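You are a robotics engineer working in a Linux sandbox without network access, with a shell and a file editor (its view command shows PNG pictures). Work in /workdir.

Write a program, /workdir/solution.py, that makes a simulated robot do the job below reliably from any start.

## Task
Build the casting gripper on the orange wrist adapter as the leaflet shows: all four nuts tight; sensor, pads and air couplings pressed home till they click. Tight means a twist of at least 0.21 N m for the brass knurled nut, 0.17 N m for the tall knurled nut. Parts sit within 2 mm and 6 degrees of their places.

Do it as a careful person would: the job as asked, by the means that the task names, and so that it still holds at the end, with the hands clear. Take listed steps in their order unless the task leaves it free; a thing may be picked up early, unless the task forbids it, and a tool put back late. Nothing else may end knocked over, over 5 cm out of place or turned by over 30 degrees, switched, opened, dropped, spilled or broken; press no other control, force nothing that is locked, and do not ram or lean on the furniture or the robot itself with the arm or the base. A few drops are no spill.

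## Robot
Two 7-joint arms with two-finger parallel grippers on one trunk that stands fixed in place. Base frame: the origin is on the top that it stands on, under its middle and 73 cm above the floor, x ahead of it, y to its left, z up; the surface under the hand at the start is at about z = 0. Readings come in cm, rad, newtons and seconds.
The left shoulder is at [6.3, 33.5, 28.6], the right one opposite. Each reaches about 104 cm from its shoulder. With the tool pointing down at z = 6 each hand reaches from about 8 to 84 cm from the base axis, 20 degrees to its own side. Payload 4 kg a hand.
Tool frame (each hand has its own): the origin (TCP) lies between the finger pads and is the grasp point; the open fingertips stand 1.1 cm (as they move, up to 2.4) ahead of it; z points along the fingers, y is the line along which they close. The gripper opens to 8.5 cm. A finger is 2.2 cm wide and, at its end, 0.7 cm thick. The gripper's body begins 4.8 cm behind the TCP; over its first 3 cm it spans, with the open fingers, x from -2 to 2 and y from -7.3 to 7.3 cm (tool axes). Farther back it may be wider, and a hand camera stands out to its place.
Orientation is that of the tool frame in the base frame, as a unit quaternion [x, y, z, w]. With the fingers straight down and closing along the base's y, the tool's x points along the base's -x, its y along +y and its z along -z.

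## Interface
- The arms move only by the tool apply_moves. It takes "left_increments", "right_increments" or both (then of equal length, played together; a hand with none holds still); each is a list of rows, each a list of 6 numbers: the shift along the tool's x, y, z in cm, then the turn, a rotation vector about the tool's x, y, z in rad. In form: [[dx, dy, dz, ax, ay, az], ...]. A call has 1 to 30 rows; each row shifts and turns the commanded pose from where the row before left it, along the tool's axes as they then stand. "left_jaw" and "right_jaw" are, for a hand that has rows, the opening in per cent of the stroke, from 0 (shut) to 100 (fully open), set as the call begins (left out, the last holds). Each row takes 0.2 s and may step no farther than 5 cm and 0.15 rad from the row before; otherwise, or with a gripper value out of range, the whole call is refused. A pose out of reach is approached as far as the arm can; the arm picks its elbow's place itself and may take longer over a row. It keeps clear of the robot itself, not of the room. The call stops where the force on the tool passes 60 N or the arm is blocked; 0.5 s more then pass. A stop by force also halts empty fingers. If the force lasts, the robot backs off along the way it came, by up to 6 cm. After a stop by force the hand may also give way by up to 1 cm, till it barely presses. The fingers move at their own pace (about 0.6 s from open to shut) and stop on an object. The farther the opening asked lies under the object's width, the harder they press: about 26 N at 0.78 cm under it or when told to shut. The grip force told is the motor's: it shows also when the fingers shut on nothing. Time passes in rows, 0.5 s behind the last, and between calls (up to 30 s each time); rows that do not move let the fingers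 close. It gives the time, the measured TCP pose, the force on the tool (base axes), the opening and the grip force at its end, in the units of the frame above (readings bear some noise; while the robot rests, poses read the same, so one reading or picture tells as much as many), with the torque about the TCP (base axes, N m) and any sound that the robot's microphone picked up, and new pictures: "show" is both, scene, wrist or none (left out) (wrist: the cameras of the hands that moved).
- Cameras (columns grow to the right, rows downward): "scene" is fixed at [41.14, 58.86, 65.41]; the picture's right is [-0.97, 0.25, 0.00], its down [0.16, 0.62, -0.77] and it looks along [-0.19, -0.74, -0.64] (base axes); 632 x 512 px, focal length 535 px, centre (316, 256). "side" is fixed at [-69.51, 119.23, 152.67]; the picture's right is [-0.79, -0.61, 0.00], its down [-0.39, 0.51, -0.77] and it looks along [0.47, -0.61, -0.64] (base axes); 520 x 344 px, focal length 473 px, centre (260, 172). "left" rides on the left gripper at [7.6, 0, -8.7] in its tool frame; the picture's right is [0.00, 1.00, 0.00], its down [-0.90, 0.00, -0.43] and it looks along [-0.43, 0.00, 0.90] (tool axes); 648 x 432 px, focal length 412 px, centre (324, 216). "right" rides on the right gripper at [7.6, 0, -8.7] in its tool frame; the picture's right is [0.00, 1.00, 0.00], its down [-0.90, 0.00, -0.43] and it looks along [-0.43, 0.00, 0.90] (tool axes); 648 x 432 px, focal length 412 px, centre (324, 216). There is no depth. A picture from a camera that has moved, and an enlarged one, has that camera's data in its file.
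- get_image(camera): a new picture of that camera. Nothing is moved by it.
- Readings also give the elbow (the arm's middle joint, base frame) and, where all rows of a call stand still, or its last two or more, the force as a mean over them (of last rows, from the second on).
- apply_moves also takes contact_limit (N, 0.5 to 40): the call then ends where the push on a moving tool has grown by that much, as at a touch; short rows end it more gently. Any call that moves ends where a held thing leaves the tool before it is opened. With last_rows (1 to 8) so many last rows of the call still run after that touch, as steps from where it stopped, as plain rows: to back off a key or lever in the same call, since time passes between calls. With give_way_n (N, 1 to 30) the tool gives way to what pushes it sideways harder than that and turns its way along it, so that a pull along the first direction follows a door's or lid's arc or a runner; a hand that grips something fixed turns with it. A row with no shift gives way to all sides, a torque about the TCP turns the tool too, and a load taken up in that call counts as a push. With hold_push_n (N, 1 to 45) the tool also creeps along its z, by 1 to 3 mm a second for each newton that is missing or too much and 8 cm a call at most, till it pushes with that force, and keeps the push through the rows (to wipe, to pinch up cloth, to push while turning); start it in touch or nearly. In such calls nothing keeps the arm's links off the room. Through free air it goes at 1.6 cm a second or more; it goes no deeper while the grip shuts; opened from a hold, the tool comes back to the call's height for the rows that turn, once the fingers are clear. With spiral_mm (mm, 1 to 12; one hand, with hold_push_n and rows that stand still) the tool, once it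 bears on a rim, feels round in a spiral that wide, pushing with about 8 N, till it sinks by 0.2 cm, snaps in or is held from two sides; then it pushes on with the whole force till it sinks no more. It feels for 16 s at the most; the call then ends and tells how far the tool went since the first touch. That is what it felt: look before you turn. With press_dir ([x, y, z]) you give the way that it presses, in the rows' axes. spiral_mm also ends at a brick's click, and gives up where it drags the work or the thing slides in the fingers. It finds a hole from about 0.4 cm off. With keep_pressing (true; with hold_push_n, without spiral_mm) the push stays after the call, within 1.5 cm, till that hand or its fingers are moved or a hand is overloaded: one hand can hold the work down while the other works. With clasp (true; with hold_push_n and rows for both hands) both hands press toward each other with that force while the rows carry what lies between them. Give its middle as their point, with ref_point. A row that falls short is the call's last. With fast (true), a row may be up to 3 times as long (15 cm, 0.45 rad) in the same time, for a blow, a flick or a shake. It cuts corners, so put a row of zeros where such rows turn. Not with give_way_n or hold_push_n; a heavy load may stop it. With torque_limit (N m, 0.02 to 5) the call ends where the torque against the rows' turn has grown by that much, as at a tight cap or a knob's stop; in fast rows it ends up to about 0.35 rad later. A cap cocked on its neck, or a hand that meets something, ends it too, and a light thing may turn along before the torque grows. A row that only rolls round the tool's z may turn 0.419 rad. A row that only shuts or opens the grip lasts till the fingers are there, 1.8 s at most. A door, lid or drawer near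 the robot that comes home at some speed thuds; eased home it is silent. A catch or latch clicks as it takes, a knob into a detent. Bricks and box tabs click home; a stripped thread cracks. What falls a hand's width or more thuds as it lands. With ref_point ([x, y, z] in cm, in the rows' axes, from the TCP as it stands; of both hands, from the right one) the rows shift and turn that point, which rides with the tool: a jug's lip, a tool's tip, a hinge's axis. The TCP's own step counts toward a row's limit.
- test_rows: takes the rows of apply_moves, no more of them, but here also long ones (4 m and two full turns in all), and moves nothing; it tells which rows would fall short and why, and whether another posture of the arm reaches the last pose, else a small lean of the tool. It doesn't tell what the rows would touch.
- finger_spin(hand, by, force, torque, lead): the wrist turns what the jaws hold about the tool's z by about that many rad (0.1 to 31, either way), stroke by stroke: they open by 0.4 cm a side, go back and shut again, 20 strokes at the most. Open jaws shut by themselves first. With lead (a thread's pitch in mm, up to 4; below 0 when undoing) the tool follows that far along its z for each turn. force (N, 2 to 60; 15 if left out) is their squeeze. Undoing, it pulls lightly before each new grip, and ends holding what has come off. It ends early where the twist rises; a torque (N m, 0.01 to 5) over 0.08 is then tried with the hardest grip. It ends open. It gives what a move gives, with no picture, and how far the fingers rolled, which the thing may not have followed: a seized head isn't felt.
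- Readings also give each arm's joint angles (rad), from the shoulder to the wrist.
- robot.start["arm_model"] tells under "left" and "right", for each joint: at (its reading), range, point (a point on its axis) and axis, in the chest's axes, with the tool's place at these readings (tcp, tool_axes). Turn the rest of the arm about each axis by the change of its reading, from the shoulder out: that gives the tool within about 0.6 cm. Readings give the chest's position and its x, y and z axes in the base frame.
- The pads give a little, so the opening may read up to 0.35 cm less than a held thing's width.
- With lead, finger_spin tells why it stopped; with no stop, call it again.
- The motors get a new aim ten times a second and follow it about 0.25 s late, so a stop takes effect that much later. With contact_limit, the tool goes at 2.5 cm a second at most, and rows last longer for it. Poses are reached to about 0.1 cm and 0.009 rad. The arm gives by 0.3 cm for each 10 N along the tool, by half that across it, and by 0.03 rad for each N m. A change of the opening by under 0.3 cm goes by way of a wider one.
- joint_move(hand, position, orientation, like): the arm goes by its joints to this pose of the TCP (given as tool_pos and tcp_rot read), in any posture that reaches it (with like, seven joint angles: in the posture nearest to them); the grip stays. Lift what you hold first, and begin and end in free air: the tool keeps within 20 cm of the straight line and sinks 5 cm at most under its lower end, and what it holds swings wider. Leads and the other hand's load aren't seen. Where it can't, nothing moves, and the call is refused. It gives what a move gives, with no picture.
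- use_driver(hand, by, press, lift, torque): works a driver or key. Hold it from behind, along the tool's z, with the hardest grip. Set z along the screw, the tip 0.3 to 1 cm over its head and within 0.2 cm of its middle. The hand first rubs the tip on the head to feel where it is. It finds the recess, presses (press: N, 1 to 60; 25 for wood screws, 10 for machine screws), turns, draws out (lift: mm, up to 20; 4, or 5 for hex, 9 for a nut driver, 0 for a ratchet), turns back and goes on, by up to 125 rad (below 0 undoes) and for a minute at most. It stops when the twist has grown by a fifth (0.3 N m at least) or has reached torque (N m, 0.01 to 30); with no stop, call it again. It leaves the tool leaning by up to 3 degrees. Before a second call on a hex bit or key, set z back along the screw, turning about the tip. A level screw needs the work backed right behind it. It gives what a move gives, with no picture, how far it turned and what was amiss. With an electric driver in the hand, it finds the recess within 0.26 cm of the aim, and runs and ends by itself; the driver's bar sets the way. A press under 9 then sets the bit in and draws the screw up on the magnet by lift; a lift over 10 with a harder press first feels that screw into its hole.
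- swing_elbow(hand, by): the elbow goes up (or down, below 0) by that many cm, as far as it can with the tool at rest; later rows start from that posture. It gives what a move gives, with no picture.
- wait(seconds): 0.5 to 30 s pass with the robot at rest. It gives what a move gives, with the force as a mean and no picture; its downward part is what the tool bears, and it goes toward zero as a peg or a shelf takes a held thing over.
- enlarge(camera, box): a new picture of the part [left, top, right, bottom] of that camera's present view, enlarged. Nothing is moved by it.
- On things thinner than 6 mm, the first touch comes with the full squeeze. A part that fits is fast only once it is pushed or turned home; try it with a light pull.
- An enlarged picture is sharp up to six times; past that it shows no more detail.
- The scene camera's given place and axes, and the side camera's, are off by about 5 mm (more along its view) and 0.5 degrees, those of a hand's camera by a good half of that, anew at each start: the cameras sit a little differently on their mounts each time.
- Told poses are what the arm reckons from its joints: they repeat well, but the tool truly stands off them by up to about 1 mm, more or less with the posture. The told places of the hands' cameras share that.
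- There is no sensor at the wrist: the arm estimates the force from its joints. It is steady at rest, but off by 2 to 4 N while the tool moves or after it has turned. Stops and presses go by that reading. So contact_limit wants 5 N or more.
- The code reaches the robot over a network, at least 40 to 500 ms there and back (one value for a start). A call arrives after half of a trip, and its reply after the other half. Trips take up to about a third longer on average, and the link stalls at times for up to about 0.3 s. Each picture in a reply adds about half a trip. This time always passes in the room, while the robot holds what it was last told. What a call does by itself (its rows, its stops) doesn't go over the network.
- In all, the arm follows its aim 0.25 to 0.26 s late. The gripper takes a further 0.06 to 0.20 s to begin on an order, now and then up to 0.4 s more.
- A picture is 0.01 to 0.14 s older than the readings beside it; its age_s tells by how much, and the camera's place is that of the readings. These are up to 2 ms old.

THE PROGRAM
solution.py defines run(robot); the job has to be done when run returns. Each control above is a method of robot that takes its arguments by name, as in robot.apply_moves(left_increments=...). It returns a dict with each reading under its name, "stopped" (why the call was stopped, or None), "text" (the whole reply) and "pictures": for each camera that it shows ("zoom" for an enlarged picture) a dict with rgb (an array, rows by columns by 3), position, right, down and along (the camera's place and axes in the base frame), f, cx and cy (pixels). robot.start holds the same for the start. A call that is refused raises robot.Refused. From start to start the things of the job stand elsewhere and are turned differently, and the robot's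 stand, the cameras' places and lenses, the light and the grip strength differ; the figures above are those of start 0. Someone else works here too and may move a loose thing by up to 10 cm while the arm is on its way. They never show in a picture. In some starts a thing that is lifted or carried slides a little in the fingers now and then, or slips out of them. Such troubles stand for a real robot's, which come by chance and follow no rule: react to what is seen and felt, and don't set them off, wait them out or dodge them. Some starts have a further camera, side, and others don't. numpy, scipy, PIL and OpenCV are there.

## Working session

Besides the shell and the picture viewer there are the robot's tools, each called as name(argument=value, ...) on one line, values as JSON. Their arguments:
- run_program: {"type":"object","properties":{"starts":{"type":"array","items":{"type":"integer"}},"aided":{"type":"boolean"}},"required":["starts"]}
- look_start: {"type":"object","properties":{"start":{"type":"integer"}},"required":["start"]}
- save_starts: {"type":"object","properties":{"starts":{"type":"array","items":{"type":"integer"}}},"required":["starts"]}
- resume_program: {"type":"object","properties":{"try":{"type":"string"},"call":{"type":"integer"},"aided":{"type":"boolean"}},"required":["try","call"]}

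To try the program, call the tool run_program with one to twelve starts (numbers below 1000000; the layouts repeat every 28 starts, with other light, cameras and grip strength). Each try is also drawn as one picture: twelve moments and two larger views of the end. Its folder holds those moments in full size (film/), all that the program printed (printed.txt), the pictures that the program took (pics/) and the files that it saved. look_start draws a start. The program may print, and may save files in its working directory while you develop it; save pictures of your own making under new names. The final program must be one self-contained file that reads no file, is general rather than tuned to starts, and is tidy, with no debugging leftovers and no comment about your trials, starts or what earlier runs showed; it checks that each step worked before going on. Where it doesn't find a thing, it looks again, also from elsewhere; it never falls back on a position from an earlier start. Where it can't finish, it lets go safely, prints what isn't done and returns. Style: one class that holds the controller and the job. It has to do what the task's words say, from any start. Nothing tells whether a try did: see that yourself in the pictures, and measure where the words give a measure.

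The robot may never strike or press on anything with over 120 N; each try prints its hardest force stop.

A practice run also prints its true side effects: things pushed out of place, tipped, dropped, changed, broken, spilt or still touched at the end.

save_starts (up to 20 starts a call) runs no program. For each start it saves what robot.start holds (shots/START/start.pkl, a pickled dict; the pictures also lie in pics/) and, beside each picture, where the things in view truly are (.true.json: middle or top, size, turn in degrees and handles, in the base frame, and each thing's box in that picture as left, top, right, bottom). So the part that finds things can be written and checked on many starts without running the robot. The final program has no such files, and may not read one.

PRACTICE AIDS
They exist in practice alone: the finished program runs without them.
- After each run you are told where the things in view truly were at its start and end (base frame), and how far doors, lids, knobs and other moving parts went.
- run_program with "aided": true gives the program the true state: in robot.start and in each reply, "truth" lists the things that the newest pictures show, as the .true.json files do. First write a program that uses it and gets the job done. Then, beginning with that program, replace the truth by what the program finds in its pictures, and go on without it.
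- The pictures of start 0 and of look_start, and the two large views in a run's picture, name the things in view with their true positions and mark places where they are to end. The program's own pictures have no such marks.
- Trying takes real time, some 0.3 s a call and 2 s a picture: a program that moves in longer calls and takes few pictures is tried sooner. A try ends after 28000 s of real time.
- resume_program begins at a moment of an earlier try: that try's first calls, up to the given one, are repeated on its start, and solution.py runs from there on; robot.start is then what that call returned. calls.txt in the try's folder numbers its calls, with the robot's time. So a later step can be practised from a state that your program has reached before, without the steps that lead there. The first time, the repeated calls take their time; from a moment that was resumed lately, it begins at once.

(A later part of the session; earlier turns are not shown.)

```bash
cd /workdir; ls; ls dev; wc -l dev/p*.py; cat dev/build.sh; cat dev/p0_head.py
```

```text
__pycache__
dev
pics
runs
shots
solution.py
start0
tools_truth.py
_all.py
base.py
build.sh
c1.py
data.py
devlib.py
e1.py
explore.py
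fake.py
furn.pkl
id.pkl
id_old.pkl
kin.py
m1.pkl
m1.py
m2.pkl
m2.py
m3.py
m4.py
p0_head.py
p1_shapes.py
p2_parts.py
p3_vision.py
p4_space.py
p5_find.py
p5b_identify.py
p5c_grasp.py
p6_motion.py
p7_survey.py
p8_plan.py
sheet.py
t_body.py
t_id.py
t_plan.py
v_id.py
  189 dev/p0_head.py
  154 dev/p1_shapes.py
   77 dev/p2_parts.py
  168 dev/p3_vision.py
  107 dev/p4_space.py
  149 dev/p5_find.py
  156 dev/p5b_identify.py
  121 dev/p5c_grasp.py
  216 dev/p6_motion.py
  136 dev/p7_survey.py
  141 dev/p8_plan.py
 1614 total
#!/bin/sh
# usage: build.sh part...   (concatenates dev parts into solution.py)
cd /workdir/dev; for p in "$@"; do cat $p.py; done > ../solution.py; python3 -m py_compile ../solution.py
"""Builds the casting gripper on the orange wrist adapter, step by step as the leaflet shows.

Lengths are in cm, angles in rad and forces in N. A pose is a 4 x 4 matrix in the base frame.
"""
import functools
import itertools
from types import SimpleNamespace as Record

import cv2
import numpy as np
from scipy.spatial.distance import cdist
from scipy.spatial.transform import Rotation

HANDS = ("left", "right")
OTHER = dict(zip(HANDS, HANDS[::-1]))
EX, EY, EZ = np.eye(3)


# ---------------------------------------------------------------- poses

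def unit(v):
    v = np.asarray(v, float)
    return v / np.maximum(np.linalg.norm(v, axis=-1, keepdims=True), 1e-12)


def turn(vector):
    return Rotation.from_rotvec(np.array(vector, float)).as_matrix()


def turn_vector(matrix):
    return Rotation.from_matrix(matrix).as_rotvec()


def angle(a, b):
    return np.arccos(np.clip(np.sum(unit(a) * unit(b), axis=-1), -1, 1))


def heading(a):
    return np.array([np.cos(a), np.sin(a), 0.0])


def pose(place=(0, 0, 0), axes=None):
    result = np.eye(4)
    result[:3, 3] = place
    if axes is not None:
        result[:3, :3] = axes
    return result


def shifted(frame, by):
    return pose(by) @ frame


def inverse(frame):
    return pose(-frame[:3, 3] @ frame[:3, :3], frame[:3, :3].T)


def carry(frame, points):
    """Points of a frame, in the frame's parent."""
    return np.asarray(points) @ frame[:3, :3].T + frame[:3, 3]


def local(frame, points):
    """Points of the frame's parent, in the frame."""
    return (np.asarray(points) - frame[:3, 3]) @ frame[:3, :3]


def axes_from(z, x):
    """Axes with this z, and with x as near to the given one as can be."""
    z = unit(z)
    y = np.cross(z, x)
    y = unit(y if np.linalg.norm(y) > 1e-6 else np.cross(z, np.roll(z, 1) + [0.1, 0.2, 0.3]))
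    return np.column_stack([np.cross(y, z), y, z])


def line(start, end, step=4.8, swing=0.145):
    """Evenly spaced poses that lead straight from one pose to another."""
    shift, vector = end[:3, 3] - start[:3, 3], turn_vector(start[:3, :3].T @ end[:3, :3])
    count = int(max(np.linalg.norm(shift) / step, np.linalg.norm(vector) / swing)) + 1
    return [pose(start[:3, 3] + shift * k / count, start[:3, :3] @ turn(vector * k / count))
            for k in range(1, count + 1)]


def through(poses, **pace):
    """Poses that lead from the first of these through all the others."""
    return [step for start, end in zip(poses, poses[1:]) for step in line(start, end, **pace)]


def backed(frame, by):
    return frame @ pose((0, 0, -by))


def apart(a, b):
    """The distance between two poses, and the angle between them."""
    return np.linalg.norm(a[:3, 3] - b[:3, 3]), np.linalg.norm(turn_vector(a[:3, :3].T @ b[:3, :3]))


def rows_along(start, path):
    steps = [inverse(a) @ b for a, b in zip([start] + list(path), path)]
    return [[float(v) for v in (*s[:3, 3], *turn_vector(s[:3, :3]))] for s in steps]


# ---------------------------------------------------------------- arms

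def read_arm(start, hand):
    """The arm's chain of joints in the base frame, stretched straight up."""
    told = start["arm_model"][hand]
    chest = pose(start["chest position"], np.array(start["chest axes"]).T)
    arm = Record(points=carry(chest, told["point"]), axes=unit(np.array(told["axis"]) @ chest[:3, :3].T),
                 tool=chest @ pose(told["tcp"], np.array(told["tool_axes"]).T), limit=np.array(told["range"]))
    tool, points, axes = forward(arm, -np.array([told["at"]]))
    arm.tool, arm.points, arm.axes = tool[0], points[0], axes[0]
    arm.tool[:3, :3] = turn(turn_vector(arm.tool[:3, :3]))
    arm.shoulder = np.append(arm.points[0, :2], arm.points[1, 2])
    arm.lengths = np.diff([*arm.points[1::2, 2], arm.tool[2, 3]])
    return arm


def forward(arm, joints):
    """Tool poses, joint places and joint axes for rows of joint angles."""
    count = len(joints)
    links = np.tile(np.eye(4), (count, 7, 1, 1))
    links[..., :3, :3] = turn((joints[..., None] * arm.axes).reshape(-1, 3)).reshape(count, 7, 3, 3)
    links[..., :3, 3] = arm.points - np.einsum("njab,jb->nja", links[..., :3, :3], arm.points)
    for j in range(1, 7):
        links[:, j] = links[:, j - 1] @ links[:, j]
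    points = np.einsum("njab,jb->nja", links[..., :3, :3], arm.points) + links[..., :3, 3]
    return links[:, 6] @ arm.tool, points, np.einsum("njab,jb->nja", links[..., :3, :3], arm.axes)


def approach(arm, joints, goals, rounds):
    """Moves the joints toward the goals by least change, as the arm does; also tells what is left."""
    for _ in range(rounds):
        tools, points, axes = forward(arm, joints)
        miss = np.hstack([(goals[:, :3, 3] - tools[:, :3, 3]) / 100,
                          turn_vector(goals[:, :3, :3] @ tools[:, :3, :3].transpose(0, 2, 1))])
        rates = np.concatenate([np.cross(axes, tools[:, None, :3, 3] - points) / 100, axes], axis=2)
        gain = np.linalg.solve(rates.transpose(0, 2, 1) @ rates + 1e-6 * np.eye(6), miss[..., None])
        joints = joints + np.clip((rates @ gain)[..., 0], -0.5, 0.5)
    return joints, np.linalg.norm(miss, axis=1)


def joint_room(arm, joints):
    """How far the joints stay from their ends; the elbow's angle, which the pose alone decides, needs less room."""
    return (np.minimum(joints - arm.limit[:, 0], arm.limit[:, 1] - joints) * [1, 1, 1, 3, 1, 1, 1]).min(axis=-1)


def postures(arm, goals):
    """Elbow-up joint angles for each goal, and how far they stay from the joints' ends (below 0: no posture)."""
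    goals = np.asarray(goals)
    upper, fore, hand = arm.lengths
    wrist = goals[:, :3, 3] - hand * goals[:, :3, 2] - arm.shoulder
    reach = np.linalg.norm(wrist, axis=1)
    bend = np.arccos(np.clip((reach ** 2 - upper ** 2 - fore ** 2) / (2 * upper * fore), -0.95, 0.98))
    joints = np.zeros((len(goals), 7))
    joints[:, 0] = np.arctan2(wrist[:, 1], wrist[:, 0]) * np.sign(arm.axes[0, 2])
    joints[:, 1] = angle(wrist, EZ) - np.arctan2(fore * np.sin(bend), upper + fore * np.cos(bend))
    joints[:, 3] = bend
    left = arm.tool[:3, :3] @ forward(arm, joints)[0][:, :3, :3].transpose(0, 2, 1) @ goals[:, :3, :3] @ arm.tool[:3, :3].T
    joints[:, 4] = np.arctan2(left[:, 1, 2], left[:, 0, 2]) * np.sign(arm.axes[4, 2])
    joints[:, 5] = np.arccos(np.clip(left[:, 2, 2], -1, 1))
    joints[:, 6] = np.arctan2(left[:, 2, 1], -left[:, 2, 0]) * np.sign(arm.axes[6, 2])
    mirrored = np.abs(joints[:, 4]) > np.where(joints[:, 5] < 0.7, np.pi / 2, 2.2)
    roll = joints[:, 4] - np.pi * np.sign(joints[:, 4]) * mirrored
    roll = np.clip(roll, -3 * joints[:, 5], 3 * joints[:, 5])
    joints[:, 6] = (joints[:, 6] + joints[:, 4] - roll + np.pi) % (2 * np.pi) - np.pi
    joints[:, 4], joints[:, 5] = roll, np.where(mirrored, -joints[:, 5], joints[:, 5])
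    joints, miss = approach(arm, joints, goals, 4)
    room = np.minimum(joint_room(arm, joints), joints[:, 3] - 0.35)
    return joints, np.where(miss < 2e-3, room, -1.0)


def follow(arm, joints, path):
    """The joint angles that the arm passes along a path of poses, and the worst that it misses one by."""
    passed, worst = [np.asarray(joints)], 0.0
    for goal in path:
        reached, miss = approach(arm, passed[-1][None], goal[None], 3)
        passed, worst = passed + [reached[0]], max(worst, miss[0])
    return np.array(passed), worst


def sweep(arm, start, end):
    """The poses that the tool passes while all joints turn evenly, a row apart."""
    shares = np.linspace(0, 1, 25)
    tools = forward(arm, start + shares[:, None] * (end - start))[0]
    turns = np.linalg.norm(turn_vector(tools[1:, :3, :3] @ tools[:-1, :3, :3].transpose(0, 2, 1)), axis=1)
    rows = np.append(0, np.cumsum(np.maximum(np.linalg.norm(np.diff(tools[:, :3, 3], axis=0), axis=1) / 4.6, turns / 0.14)))
    shares = np.interp(np.linspace(0, rows[-1], int(rows[-1]) + 2)[1:], rows, shares)
    return list(forward(arm, start + shares[:, None] * (end - start))[0])
```

```bash
cd /workdir; cat dev/p1_shapes.py dev/p2_parts.py
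```

```text
# ---------------------------------------------------------------- shapes

def block(x, y, z, colour):
    return Record(low=np.array([x[0], y[0], z[0]], float), high=np.array([x[1], y[1], z[1]], float),
                  profile=None, colour=colour)


def turned(profile, colour, x=0.0, y=0.0):
    """A round solid about z, from (radius, height) pairs going up; the colour None makes it a hole."""
    profile = np.array(profile, float)
    profile[:, 1] += np.arange(len(profile)) * 1e-6
    radius = profile[:, 0].max()
    return Record(low=np.array([x - radius, y - radius, profile[0, 1]]), profile=profile, colour=colour,
                  high=np.array([x + radius, y + radius, profile[-1, 1]]), at=np.array([x, y, 0.0]))


def rod(radius, bottom, top, colour, x=0.0, y=0.0, bevel=(0, 0)):
    lower = [(radius - bevel[0], bottom)] * bool(bevel[0]) + [(radius, bottom + bevel[0])]
    upper = [(radius, top - bevel[1])] + [(radius - bevel[1], top)] * bool(bevel[1])
    return turned(lower + upper, colour, x, y)


def face_gaps(solid, points):
    x, y, z = points[..., 0], points[..., 1], points[..., 2]
    height = np.maximum(solid.low[2] - z, z - solid.high[2])
    if solid.profile is not None:
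        return height, np.hypot(x - solid.at[0], y - solid.at[1]) - np.interp(z, solid.profile[:, 1], solid.profile[:, 0])
    return height, np.maximum(solid.low[0] - x, x - solid.high[0]), np.maximum(solid.low[1] - y, y - solid.high[1])


def solid_gap(solid, points):
    """About how far points lie outside a solid; below 0 inside."""
    return functools.reduce(np.maximum, face_gaps(solid, points))


def solid_distance(solid, points):
    gaps = np.array(face_gaps(solid, points))
    return np.linalg.norm(np.maximum(gaps, 0), axis=0) + np.minimum(gaps.max(axis=0), 0)


def shape_gap(shape, points):
    gap = np.min([solid_gap(solid, points) for solid in shape.solids], axis=0)
    for hole in shape.holes:
        gap = np.maximum(gap, -solid_gap(hole, points))
    return gap


def solid_edges(solid, spacing):
    """Points along a solid's edges, with the edges' directions and the length that each point stands for."""
    if solid.profile is not None:
        for radius, z in solid.profile:
            count = max(12, int(2 * np.pi * radius / spacing))
            a = (np.arange(count) + 0.5) * 2 * np.pi / count
            yield (solid.at + np.column_stack([radius * np.cos(a), radius * np.sin(a), np.full(count, z)]),
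                   np.column_stack([-np.sin(a), np.cos(a), np.zeros(count)]), 2 * np.pi * radius / count)
        return
    size = solid.high - solid.low
    for axis, a, b in itertools.product(range(3), (0, 1), (0, 1)):
        count = max(2, int(size[axis] / (spacing * max(1, size[axis] / 8))))
        share = np.roll(np.column_stack([(np.arange(count) + 0.5) / count, np.full(count, a), np.full(count, b)]), axis, 1)
        yield solid.low + share * size, np.tile(np.eye(3)[axis], (count, 1)), size[axis] / count


def make_shape(*pieces, spacing=0.22):
    """A thing made of solids and holes, with the edges that can show on it."""
    shape = Record(solids=[p for p in pieces if p.colour], holes=[p for p in pieces if not p.colour], spacing=spacing)
    shape.low = np.min([s.low for s in shape.solids], axis=0)
    shape.high = np.max([s.high for s in shape.solids], axis=0)
    shape.middle, shape.radius = (shape.low + shape.high) / 2, np.linalg.norm(shape.high - shape.low) / 2
    for solid in shape.solids:
        solid.rim = np.vstack([run[0] for run in solid_edges(solid, min(spacing, 0.5))])
    runs = [run for piece in pieces for run in solid_edges(piece, spacing)]
    points, ways = np.vstack([r[0] for r in runs]), np.vstack([r[1] for r in runs])
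    lengths = np.concatenate([np.full(len(r[0]), r[2]) for r in runs])
    side = unit(np.cross(ways, [0.31, 0.17, 0.93]))
    a = np.arange(24)[:, None, None] * np.pi / 12
    around = points + 0.012 * (np.cos(a) * side + np.sin(a) * np.cross(ways, side))
    inside = shape_gap(shape, around) < 0
    colours = np.array([s.colour for s in shape.solids])[np.argmin([solid_gap(s, around) for s in shape.solids], axis=0)]
    mixed = [len(set(c[i])) > 1 for c, i in zip(colours.T, inside.T)]
    filled = inside.sum(axis=0)
    real = (filled > 0) & (filled < 24) & ((np.abs(filled - 12) > 1) | mixed)
    _, first = np.unique(points[real].round(2), axis=0, return_index=True)
    shape.points, shape.ways, shape.lengths = points[real][first], ways[real][first], lengths[real][first]
    return shape


def thing(shape, frame, kind=None):
    return Record(shape=shape, frame=frame, kind=kind)


def middle_of(item):
    return carry(item.frame, item.shape.middle)


def tilt_of(item):
    return angle(item.frame[:3, 2], EZ)


def outline_edges(shape, eye):
    """The lines where the round faces of a shape turn away from the eye."""
    points, ways, lengths = [np.zeros((0, 3))], [np.zeros((0, 3))], [np.zeros(0)]
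    for solid in shape.solids:
        if solid.profile is None:
            continue
        x, y, z = eye - solid.at
        for (r0, z0), (r1, z1) in zip(solid.profile, solid.profile[1:]):
            lean = (r0 + (r1 - r0) / (z1 - z0) * (z - z0)) / max(np.hypot(x, y), 1e-6)
            if z1 - z0 < 0.15 or abs(lean) >= 1:
                continue
            count = int((z1 - z0) / shape.spacing) + 1
            for sign in (-1, 1):
                out = heading(np.arctan2(y, x) + sign * np.arccos(lean))
                start, run = solid.at + r0 * out + z0 * EZ, (r1 - r0) * out + (z1 - z0) * EZ
                points.append(start + np.outer((np.arange(count) + 0.5) / count, run))
                ways.append(np.tile(unit(run), (count, 1)))
                lengths.append(np.full(count, np.linalg.norm(run) / count))
    points, ways, lengths = np.vstack(points), np.vstack(ways), np.concatenate(lengths)
    keep = np.abs(shape_gap(shape, points)) < 0.01
    return points[keep], ways[keep], lengths[keep]


def hidden(shape, points, eye):
    """Which points the shape hides from the eye, all in the shape's frame."""
    result = np.zeros(len(points), bool)
    rays = unit(eye - points)
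    scale = 1 / np.where(np.abs(rays) < 1e-9, 1e-9, rays)
    for solid in shape.solids:
        a, b = (solid.low + 0.008 - points) * scale, (solid.high - 0.008 - points) * scale
        near, far = np.maximum(np.minimum(a, b).max(axis=1), 0.015), np.maximum(a, b).min(axis=1)
        hit = np.flatnonzero((far > near) & ~result)
        if len(hit):
            along = near[hit, None] + (far - near)[hit, None] * np.linspace(0.1, 0.98, 10) ** 2
            probes = points[hit, None] + along[..., None] * rays[hit, None]
            inside = solid_gap(solid, probes) < -0.004
            for hole in shape.holes:
                inside &= solid_gap(hole, probes) > 0.004
            result[hit] = inside.any(axis=1)
    return result


def shown_edges(shape, frame, eye, screens=()):
    """Edge points of a placed shape that the eye sees past the shape itself and past the screens."""
    own_eye = local(frame, eye)
    points, ways, lengths = (np.concatenate(pair) for pair in
                             zip((shape.points, shape.ways, shape.lengths), outline_edges(shape, own_eye)))
    keep = ~hidden(shape, points, own_eye)
    points, ways, lengths = carry(frame, points[keep]), ways[keep] @ frame[:3, :3].T, lengths[keep]
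    for screen in screens:
        keep = ~hidden(screen.shape, local(screen.frame, points), local(screen.frame, eye))
        points, ways, lengths = points[keep], ways[keep], lengths[keep]
    return points, ways, lengths


# ---------------------------------------------------------------- the things of the job

def bore(radius, bottom, top, x=0.0, y=0.0, flare=0.0):
    ends = [(radius + flare, bottom - 0.005), (radius + flare, top + 0.005)]
    return turned([ends[0], *[(radius, bottom + flare), (radius, top - flare)] * bool(flare), ends[1]], None, x, y)


def coupling_shape(colour):
    return make_shape(rod(0.6, 0, 1, "metal", bevel=(0.12, 0)), rod(0.85, 1, 1.8, "metal"), rod(0.9, 1.8, 3, colour),
                      rod(0.7, 3, 3.4, colour), bore(0.42, 2.8, 3.4))


PLATE, BAR, STUD, PORT, FLANGE, JAW = 0.83, 5.2, 11.8, np.array([-5.6, 3.2]), 0.68, 4.2
ADAPTER = make_shape(
    block((-7.45, 7.45), (-8.45, 8.45), (0, PLATE), "orange"), rod(5.6, PLATE, 3.2, "orange", bevel=(0, 0.3)),
    rod(4.5, 3.2, 3.84, "metal"), block((-3, 3), (-13.8, 13.8), (3.84, BAR), "metal"), bore(1.31, BAR - 0.6, BAR),
    block((-7.98, -3), (-5.47, 5.47), (3.3, BAR), "black"),
    *(piece for side, colour in ((1, "blue"), (-1, "red")) for piece in (
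        rod(0.29, BAR, 7.25, "metal", 0, side * STUD), rod(1.32, BAR - 0.5, BAR + 0.004, colour, *PORT * [1, side]),
        bore(0.63, BAR - 1.1, BAR + 0.004, *PORT * [1, side]),
        *(rod(0.57, PLATE, 1.1, "metal", x, side * 7) for x in (-6, 6)))), spacing=0.35)
TABLE = make_shape(block((-100, 200), (-200, 200), (-50, 0), "table"), spacing=4)
WALLS = make_shape(block((37, 90), (-200, 200), (0, 200), "wall"), block((-100, 90), (-99, -59.5), (0, 200), "wall"), spacing=4)
NEIGHBOUR = make_shape(block((-18, 14), (47.5, 75), (0, 6.5), "others"), spacing=4)
CLUTTER = make_shape(block((-100, 200), (-200, 200), (-50, 5.5), "others"), spacing=4)
LEAFLET = make_shape(block((0, 25), (-22.2, 22.2), (0, 29.7), "paper"), spacing=4)
LEAFLET_FACE = make_shape(block((0, 0.02), (-21, 21), (0, 29.7), "paper"), spacing=0.2)
LEAFLET_ZONE = make_shape(block((0, 25), (-38, 38), (0, 30), "paper"), spacing=4)
LEAFLET_LEAN = turn(0.47 * EY)
BOARD = make_shape(block((-12, 12), (-7.5, 7.5), (0, 1.5), "board"), spacing=0.3)
SHAPES = {
    "ring": make_shape(rod(1.24, 0, 1.24, "brass", bevel=(0.1, 0.1)), bore(0.79, 0, 1.24, flare=0.1)),
    "body": make_shape(
        block((-2, 2), (-13, 13), (0, FLANGE), "blue"), block((-2.2, 2.2), (-8, 8), (FLANGE, 3.4), "blue"),
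        rod(1.16, 2.9, 3.404, "yellow"), bore(0.62, 2.4, 3.404),
        *(piece for side in (1, -1) for piece in (
            bore(0.33, 0, FLANGE, 0, side * STUD), block((-1.39, 1.39), sorted((side * 1.83, side * 7.78)), (3.4, JAW), "metal"),
            rod(0.29, JAW, 4.96, "metal", 0, side * 4.6), rod(0.29, JAW, 6.4, "metal", 0, side * 6.4))), spacing=0.3),
    "brass nut": make_shape(rod(0.7, 0, 0.77, "brass"), rod(1.37, 0.77, 2, "brass"), bore(0.37, 0, 2)),
    "sensor": make_shape(rod(0.6, 0, 1, "metal", bevel=(0.1, 0)), rod(0.75, 1, 2.8, "yellow", bevel=(0, 0.15))),
    "finger": make_shape(block((0, 5.8), (-1.2, 1.2), (0, 0.8), "metal"), block((0, 1.8), (-1.2, 1.2), (0.8, 3.5), "metal"),
                         rod(0.4, 3.5, 4.4, "metal", 0.9, bevel=(0, 0.1)), bore(0.34, 0, 0.8, 2.9), bore(0.34, 0, 0.8, 4.7)),
    "tall nut": make_shape(rod(0.74, 0, 2.6, "black"), rod(1.25, 2.6, 3.8, "black"), bore(0.37, 0, 3.8)),
    "pad": make_shape(rod(1.1, 0, 1, "seam"), turned([(1.1, 1), (1.1, 1.6), (0.7, 2.1)], "white"), bore(0.44, 0, 1)),
    "blue coupling": coupling_shape("blue"),
    "red coupling": coupling_shape("red"),
}

# How a part is held: its width between the fingers, the height of its waist, that of the fingertips while it is fitted,
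# and the slant from which it surely rocks back upright.
# How it goes in: how high over its place it meets the rim, how high it bears once it has entered, and what makes it fast.
KINDS = {
    "ring": Record(width=2.48, waist=0.62, tip=0.62, rocks=0.3, rim=0.6, entered=0.0, twist=None, clicks=False),
    "body": Record(width=4.4, waist=2.0, tip=1.2, rocks=0.0, rim=2.05, entered=0.0, twist=None, clicks=False),
    "brass nut": Record(width=2.74, waist=1.38, tip=0.85, rocks=0.13, rim=1.37, entered=0.6, twist=0.21, clicks=False),
    "sensor": Record(width=1.5, waist=1.9, tip=1.3, rocks=0.0, rim=1.0, entered=0.4, twist=None, clicks=True),
    "finger": Record(width=2.4, waist=2.0, tip=0.3, rocks=0.13, rim=2.2, entered=0.0, twist=None, clicks=False),
    "tall nut": Record(width=2.5, waist=3.2, tip=2.8, rocks=0.0, rim=1.4, entered=0.6, twist=0.17, clicks=False),
    "pad": Record(width=2.2, waist=0.8, tip=0.35, rocks=0.26, rim=0.9, entered=0.4, twist=None, clicks=True),
    "blue coupling": Record(width=1.8, waist=2.2, tip=1.7, rocks=0.0, rim=1.0, entered=0.4, twist=None, clicks=True),
    "red coupling": Record(width=1.8, waist=2.2, tip=1.7, rocks=0.0, rim=1.0, entered=0.4, twist=None, clicks=True),
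}
THREAD_PITCH = 0.1


def leaflet_steps():
    """The parts in the leaflet's order, each with its seat on the adapter (host None) or on the part of an earlier step."""
    steps = [("ring", None, pose((0, 0, BAR - 0.6))), ("body", None, pose((0, 0, BAR))),
             *(("brass nut", None, pose((0, side * STUD, BAR + FLANGE))) for side in (1, -1)),
             ("sensor", 1, pose((0, 0, 2.4))),
             *(("finger", 1, pose((0, side * 1.7, JAW), turn(side * np.pi / 2 * EZ))) for side in (1, -1)),
             *(("tall nut", 1, pose((0, side * 6.4, JAW + 0.8))) for side in (1, -1)),
             *(("pad", finger, pose((0.9, 0, 3.5))) for finger in (5, 6)),
             ("blue coupling", None, pose((*PORT, BAR - 1))), ("red coupling", None, pose((*PORT * [1, -1], BAR - 1)))]
    return [Record(number=k, kind=kind, host=host, seat=seat, part=None, done=False) for k, (kind, host, seat) in enumerate(steps)]
```

```bash
cd /workdir; cat dev/p3_vision.py dev/p4_space.py
```

```text
# ---------------------------------------------------------------- pictures

OPPONENT = np.array([[0.333, 0.333, 0.333], [0.7, -0.7, 0.0], [0.4, 0.4, -0.8]], np.float32)


def true_camera(told, error):
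    return shifted(told @ error.mount, error.offset) if error else told


def edge_layer(rgb, scale):
    """A picture with fewer pixels: its tones, its edges (strength and doubled direction), and how faint an edge may be."""
    rgb = cv2.resize(rgb.astype(np.float32), None, fx=1 / scale, fy=1 / scale, interpolation=cv2.INTER_AREA)
    tones = np.log(cv2.GaussianBlur(rgb, (0, 0), 0.8) + 25) @ OPPONENT.T
    gx, gy = (cv2.Sobel(tones, cv2.CV_32F, *order, scale=1 / 8) for order in ((1, 0), (0, 1)))
    edges = cv2.GaussianBlur(np.dstack([(gx * gx - gy * gy).sum(axis=2), 2 * (gx * gy).sum(axis=2)]), (0, 0), 0.6)
    power = np.linalg.norm(edges, axis=2)
    return Record(scale=scale, tones=tones, edges=edges, power=power, faint=max(0.009, 2.5 * float(np.sqrt(np.median(power)))))


def layer_for(view, pixels):
    """The coarsest layer whose pixels span no more than so many of the view's."""
    return view.layers[int(np.clip(np.log2(pixels), 0, len(view.layers) - 1))]


def make_view(picture, hand=None, error=None):
    told = pose(picture["position"], np.column_stack([picture[k] for k in ("right", "down", "along")]))
    told[:3, :3] = turn(turn_vector(told[:3, :3]))
    view = Record(rgb=picture["rgb"], told=told, camera=true_camera(told, error), hand=hand, screens=[], f=picture["f"],
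                  doubt=0.0, centre=np.array([picture["cx"], picture["cy"]]) - 0.5, size=np.array(picture["rgb"].shape[1::-1]))
    view.layers = [edge_layer(view.rgb, scale) for scale in (1, 2, 4)]
    view.tones = view.layers[0].tones
    return view


def project(view, points):
    seen = local(view.camera, points)
    depth = np.maximum(seen[..., 2], 0.5)
    return seen[..., :2] / depth[..., None] * view.f + view.centre, depth


def in_picture(view, pixels, border=2):
    return np.all((pixels > border) & (pixels < view.size - 1 - border), axis=-1)


def sight(view, pixels):
    pixels = np.asarray(pixels, float)
    rays = np.concatenate([(pixels - view.centre) / view.f, np.ones(pixels.shape[:-1] + (1,))], axis=-1)
    return unit(rays @ view.camera[:3, :3].T)


def on_level(view, pixels, z):
    """Where the lines of sight through pixels meet the level z."""
    rays, eye = sight(view, pixels), view.camera[:3, 3]
    return eye + rays * ((z - eye[2]) / np.minimum(rays[..., 2:], -1e-3))


def sample(image, pixels):
    grid = pixels.astype(np.float32).reshape(len(pixels), -1, 2)
    values = cv2.remap(image, grid, None, cv2.INTER_LINEAR)
    return values.reshape(pixels.shape[:-1] + image.shape[2:])


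def drawn_edges(view, shape, frame, screens=()):
    """The shape's edges as the view shows them: points, pixels, normals in the picture, lengths in cm, depths."""
    points, ways, lengths = shown_edges(shape, frame, view.camera[:3, 3], [*view.screens, *screens])
    pixels, depth = project(view, points)
    run = (project(view, points + 0.01 * ways)[0] - pixels) * (100 * depth / view.f)[:, None]
    keep = in_picture(view, pixels) & (np.linalg.norm(run, axis=1) > 0.15)
    return Record(points=points[keep], pixels=pixels[keep], normals=unit(run[keep])[:, ::-1] * [1, -1],
                  lengths=(lengths * np.minimum(np.linalg.norm(run, axis=1), 1))[keep], depth=depth[keep])


def doubled(normals):
    return np.stack([normals[..., 0] ** 2 - normals[..., 1] ** 2, 2 * normals[..., 0] * normals[..., 1]], axis=-1)


def nearest_edges(view, drawn, reach):
    """For each drawn point, how many pixels off the best edge within reach lies, and how clear it is (0 to 1)."""
    span = max(2.0, reach * view.f / np.median(drawn.depth))
    layer = layer_for(view, span / 2.5)
    span /= layer.scale
    steps = np.arange(-int(span) - 1, int(span) + 2)
    probes = (drawn.pixels[:, None] + 0.5) / layer.scale - 0.5 + steps[:, None] * drawn.normals[:, None]
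    along = 1.5 * drawn.normals[:, None, ::-1] * [1, -1]
    field = sum(sample(layer.edges, probes + k * along) for k in (-1, 0, 1)) / 3
    power = np.sqrt(np.maximum(np.sum(field * doubled(drawn.normals)[:, None], axis=2), 0))
    before, peak, after = power[:, :-2], power[:, 1:-1], power[:, 2:]
    clear = peak ** 2 / (peak ** 2 + layer.faint ** 2) * ((peak >= before) & (peak > after))
    best = np.argmax(clear * peak ** 0.3 * np.exp(-(steps[1:-1] / span) ** 2), axis=1)
    before, peak, after, clear = (a[np.arange(len(best)), best] for a in (before, peak, after, clear))
    between = np.clip((after - before) / np.maximum(2 * (2 * peak - before - after), 1e-9), -0.5, 0.5)
    return (steps[1:-1][best] + between) * layer.scale, np.maximum(1.25 * clear - 0.25, 0)


def edge_terms(view, shape, frame, reach, screens=()):
    """How far (cm) the picture's edges lie from the shape's, along which directions, and how much each counts."""
    drawn, reach = drawn_edges(view, shape, frame, screens), max(reach, view.doubt)
    if len(drawn.points) < 4:
        return None
    offsets, clear = nearest_edges(view, drawn, reach)
    slant = np.sum(drawn.normals * (drawn.pixels - view.centre), axis=1) / view.f
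    drawn.across = np.column_stack([drawn.normals, -slant]) @ view.camera[:3, :3].T
    drawn.miss = offsets * drawn.depth / view.f
    drawn.scale = np.maximum(reach / 2, 0.8 * drawn.depth / view.f)
    drawn.match = clear / (1 + (drawn.miss / drawn.scale) ** 2) ** 2
    drawn.weight = drawn.match * drawn.lengths / drawn.scale ** 2
    return drawn


def moved(frame, change, about):
    return pose(about + change[:3], turn(change[3:])) @ shifted(frame, -about)


def best_motion(items, views, reaches, slack, screens=(), axes=np.eye(3)):
    """The motion that lays the items' edges on those in the views; slack is how far it may shift and turn, along axes."""
    basis = np.kron(np.eye(2), axes)
    hold = basis @ np.diag(1 / np.square(slack)) @ basis.T
    total, motion = np.zeros(6), np.eye(4)
    for reach in reaches:
        now = [thing(item.shape, motion @ item.frame) for item in items]
        middle, normal, pull = middle_of(now[0]), hold.copy(), -hold @ total
        for view, item in itertools.product(views, now):
            terms = edge_terms(view, item.shape, item.frame, reach, [*screens, *(t for t in now if t is not item)])
            if terms:
                rates = np.hstack([terms.across, np.cross(terms.points - middle, terms.across)])
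                normal += rates.T @ (rates * terms.weight[:, None])
                pull += rates.T @ (terms.miss * terms.weight)
        change = np.linalg.solve(normal, pull)
        motion, total = moved(motion, change, middle), total + change
    return motion


def fit(shape, frame, views, reaches, slack, screens=(), axes=np.eye(3)):
    return best_motion([thing(shape, frame)], views, reaches, slack, screens, axes) @ frame


def agreement(shape, frame, views, reach=0.06, screens=()):
    """The length of the shape's edges that the views bear out, and the length that they should show."""
    terms = list(filter(None, (edge_terms(view, shape, frame, reach, screens) for view in views)))
    return sum(t.match @ t.lengths for t in terms), sum(t.lengths.sum() for t in terms) + 1e-6


def calibrate(shape, frame, views, errors, reaches):
    """Fits a level shape together with each hand's errors: its camera's mount, and the offset of its told places."""
    hold = np.diag(1 / np.square([5, 5, 0.2] + ([0.25] * 3 + [0.007] * 3 + [0.1] * 3) * len(HANDS)))
    for reach in reaches:
        state = np.concatenate([np.zeros(3)] + [np.r_[errors[h].mount[:3, 3], turn_vector(errors[h].mount[:3, :3]),
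                                                      errors[h].offset] for h in HANDS])
        normal, pull = hold.copy(), -hold @ state
        for view in views:
            terms = edge_terms(view, shape, frame, reach)
            if terms:
                rates, first = np.zeros((len(terms.miss), len(state))), 3 + 9 * HANDS.index(view.hand)
                rates[:, :3] = np.column_stack([terms.across[:, :2], np.cross(terms.points - frame[:3, 3], terms.across)[:, 2]])
                across = terms.across @ view.camera[:3, :3]
                rates[:, first:first + 9] = -np.hstack([across, np.cross(local(view.camera, terms.points), across), terms.across])
                normal += rates.T @ (rates * terms.weight[:, None])
                pull += rates.T @ (terms.miss * terms.weight)
        change = np.linalg.solve(normal, pull)
        frame = moved(frame, np.array([*change[:2], 0, 0, 0, change[2]]), frame[:3, 3])
        for hand, step in zip(HANDS, change[3:].reshape(-1, 9)):
            errors[hand].mount = errors[hand].mount @ pose(step[:3], turn(step[3:6]))
            errors[hand].offset = errors[hand].offset + step[6:]
        for view in views:
            view.camera = true_camera(view.told, errors[view.hand])
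    return frame


# ---------------------------------------------------------------- free space

CAMERA = pose((7.63, 0, -8.68), axes_from((-0.43, 0, 0.903), EY))
WIDE_OPEN = 8.5
FAR = 6.0
SELF_GAP = 1.5


def fingertip(opening):
    """How far the fingertips stand ahead of the TCP."""
    return np.sqrt(5.7 ** 2 - (opening / 2 - 0.6) ** 2) - 3.3


def balls(start, end, radius, count):
    """A row of balls: (x, y, z, radius) for each."""
    return np.column_stack([np.linspace(start, end, count), np.full(count, radius)])


@functools.lru_cache(maxsize=None)
def hand_balls(opening):
    """Balls that fill the hand, in the tool frame; all but the fingers' have a margin added."""
    y, z = opening / 2, fingertip(opening)
    knuckle = np.array([0, 6.1 - 0.05 * (4.25 - y) ** 2, -8.3 + 0.42 * (4.25 - y)])
    finger = np.vstack([*(balls((x, y + 0.35, z - 0.35), (x, y + 0.35, z - 3.4), 0.36, 6) for x in (-0.76, 0, 0.76)),
                        balls((0, y + 0.8, z - 1.35), (0, y + 0.8, z - 3.3), 0.78, 4),
                        *(balls((x, y + 2.1, z - 4.6), knuckle + x * EX, 1.1, 4) for x in (-0.5, 0.5)),
                        *(balls((x, y + 0.7, z - 4.6), (x, 1.4, -8), 1.0, 4) for x in (-1.1, 1.1))])
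    return np.vstack([finger, finger * [1, -1, 1, 1], balls((0, -1.6, -7.3), (0, 1.6, -7.3), 2.7, 3),
                      balls((0, 0, -11.5), (0, 0, -27), 5.0, 5), balls((8.1, -0.6, -9.5), (8.1, 0.6, -9.5), 2.6, 2),
                      balls((-4.3, 0, -9.2), (-4.3, 0, -11.2), 2.7, 2), balls((6.3, -3.2, -15.7), (6.3, 3.2, -15.7), 2.9, 3)])


@functools.lru_cache(maxsize=None)
def finger_screen(opening):
    """The fingers as they block the hand camera's view, in the tool frame."""
    y, z = opening / 2, fingertip(opening)
    return make_shape(*(block((-x, x), sorted((side * (y + near), side * (y + far))), (z - back, z - front), "hand")
                        for side in (1, -1) for x, near, far, back, front in
                        ((1.2, -0.05, 0.8, 4, -0.1), (1.0, 0.5, 1.75, 4, 0.5), (2.1, -0.4, 4.2, 9, 3.4))), spacing=4)


def placed(frames, group):
    """The balls of a group for each of the frames that carry it."""
    frames = np.asarray(frames)
    centres = group[..., :3] @ frames[:, :3, :3].transpose(0, 2, 1) + frames[:, None, :3, 3]
    return np.dstack([centres, np.broadcast_to(group[..., 3], centres.shape[:2])])


def hands_at(tools, openings):
    return placed(tools, np.array([hand_balls(round(max(o, 0), 1)) for o in np.broadcast_to(openings, len(tools))]))


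def part_balls(shape):
    points = shape.points[::len(shape.points) // 70 + 1]
    return np.column_stack([points, np.zeros(len(points))])


def link_balls(arm, joints):
    """Balls along the upper arm and the forearm, six each, for rows of joint angles."""
    shoulder, elbow, wrist = forward(arm, joints)[1][:, 1::2].transpose(1, 0, 2)
    centres = np.concatenate([np.linspace(shoulder, elbow, 7)[1:], np.linspace(elbow, wrist, 7)[1:]]).transpose(1, 0, 2)
    radii = [5.5, 5.5, 5.5, 5.5, 6.0, 6.8, 6.0, 5.0, 5.0, 5.0, 5.3, 5.8]
    return np.dstack([centres, np.broadcast_to(radii, centres.shape[:2])])


def column_balls(arm):
    """The part of an arm that stays where it is."""
    return np.vstack([balls(arm.shoulder * [1, 1, 0], arm.shoulder - 9 * EZ, 5.2, 7), [[*arm.shoulder, 7.0]]])


MAST = np.vstack([balls((0, 0, 1), (0, 0, 5), 5.2, 3), balls((0, 0, 10), (-12, 0, 70), 2.4, 25),
                  *(balls((-10, y, 9.4), (6, y, 9.4), 1.9, 9) for y in (-1.4, 1.4))])


def gap_to_balls(groups, others):
    """For each group of balls, how far it stays from the others."""
    distances = cdist(groups[..., :3].reshape(-1, 3), others[:, :3]) - others[:, 3]
    return (distances.min(axis=1).reshape(groups.shape[:2]) - groups[..., 3]).min(axis=1)


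def gap_to_things(groups, things):
    """For each group of balls, how far it stays from the things; FAR at the most."""
    centres, radii = groups[..., :3].reshape(-1, 3), groups[..., 3].ravel()
    gaps = np.full(len(centres), FAR)
    low, high = (centres - radii[:, None]).min(axis=0) - FAR, (centres + radii[:, None]).max(axis=0) + FAR
    for thing in things:
        middle = carry(thing.frame, thing.shape.middle)
        if np.linalg.norm(middle - np.clip(middle, low, high)) > thing.shape.radius:
            continue
        points = local(thing.frame, centres)
        near = np.flatnonzero(np.maximum(thing.shape.low - points, points - thing.shape.high).max(axis=1) - radii < gaps)
        for solid in thing.shape.solids:
            gaps[near] = np.minimum(gaps[near], solid_distance(solid, points[near]) - radii[near])
    return gaps.reshape(groups.shape[:2]).min(axis=1)


def viewpoint(target, azimuth, elevation, distance):
    """The tool pose whose camera sees the target clear of the fingers, looking toward azimuth and down by elevation."""
    along = heading(azimuth) * np.cos(elevation) - EZ * np.sin(elevation)
    eye = pose(target - distance * along, axes_from(along, heading(azimuth + np.pi / 2)) @ turn(-0.175 * EX))
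    return eye @ inverse(CAMERA)


def raised(frame, level):
    return shifted(frame, max(0.0, level - frame[2, 3]) * EZ)
```

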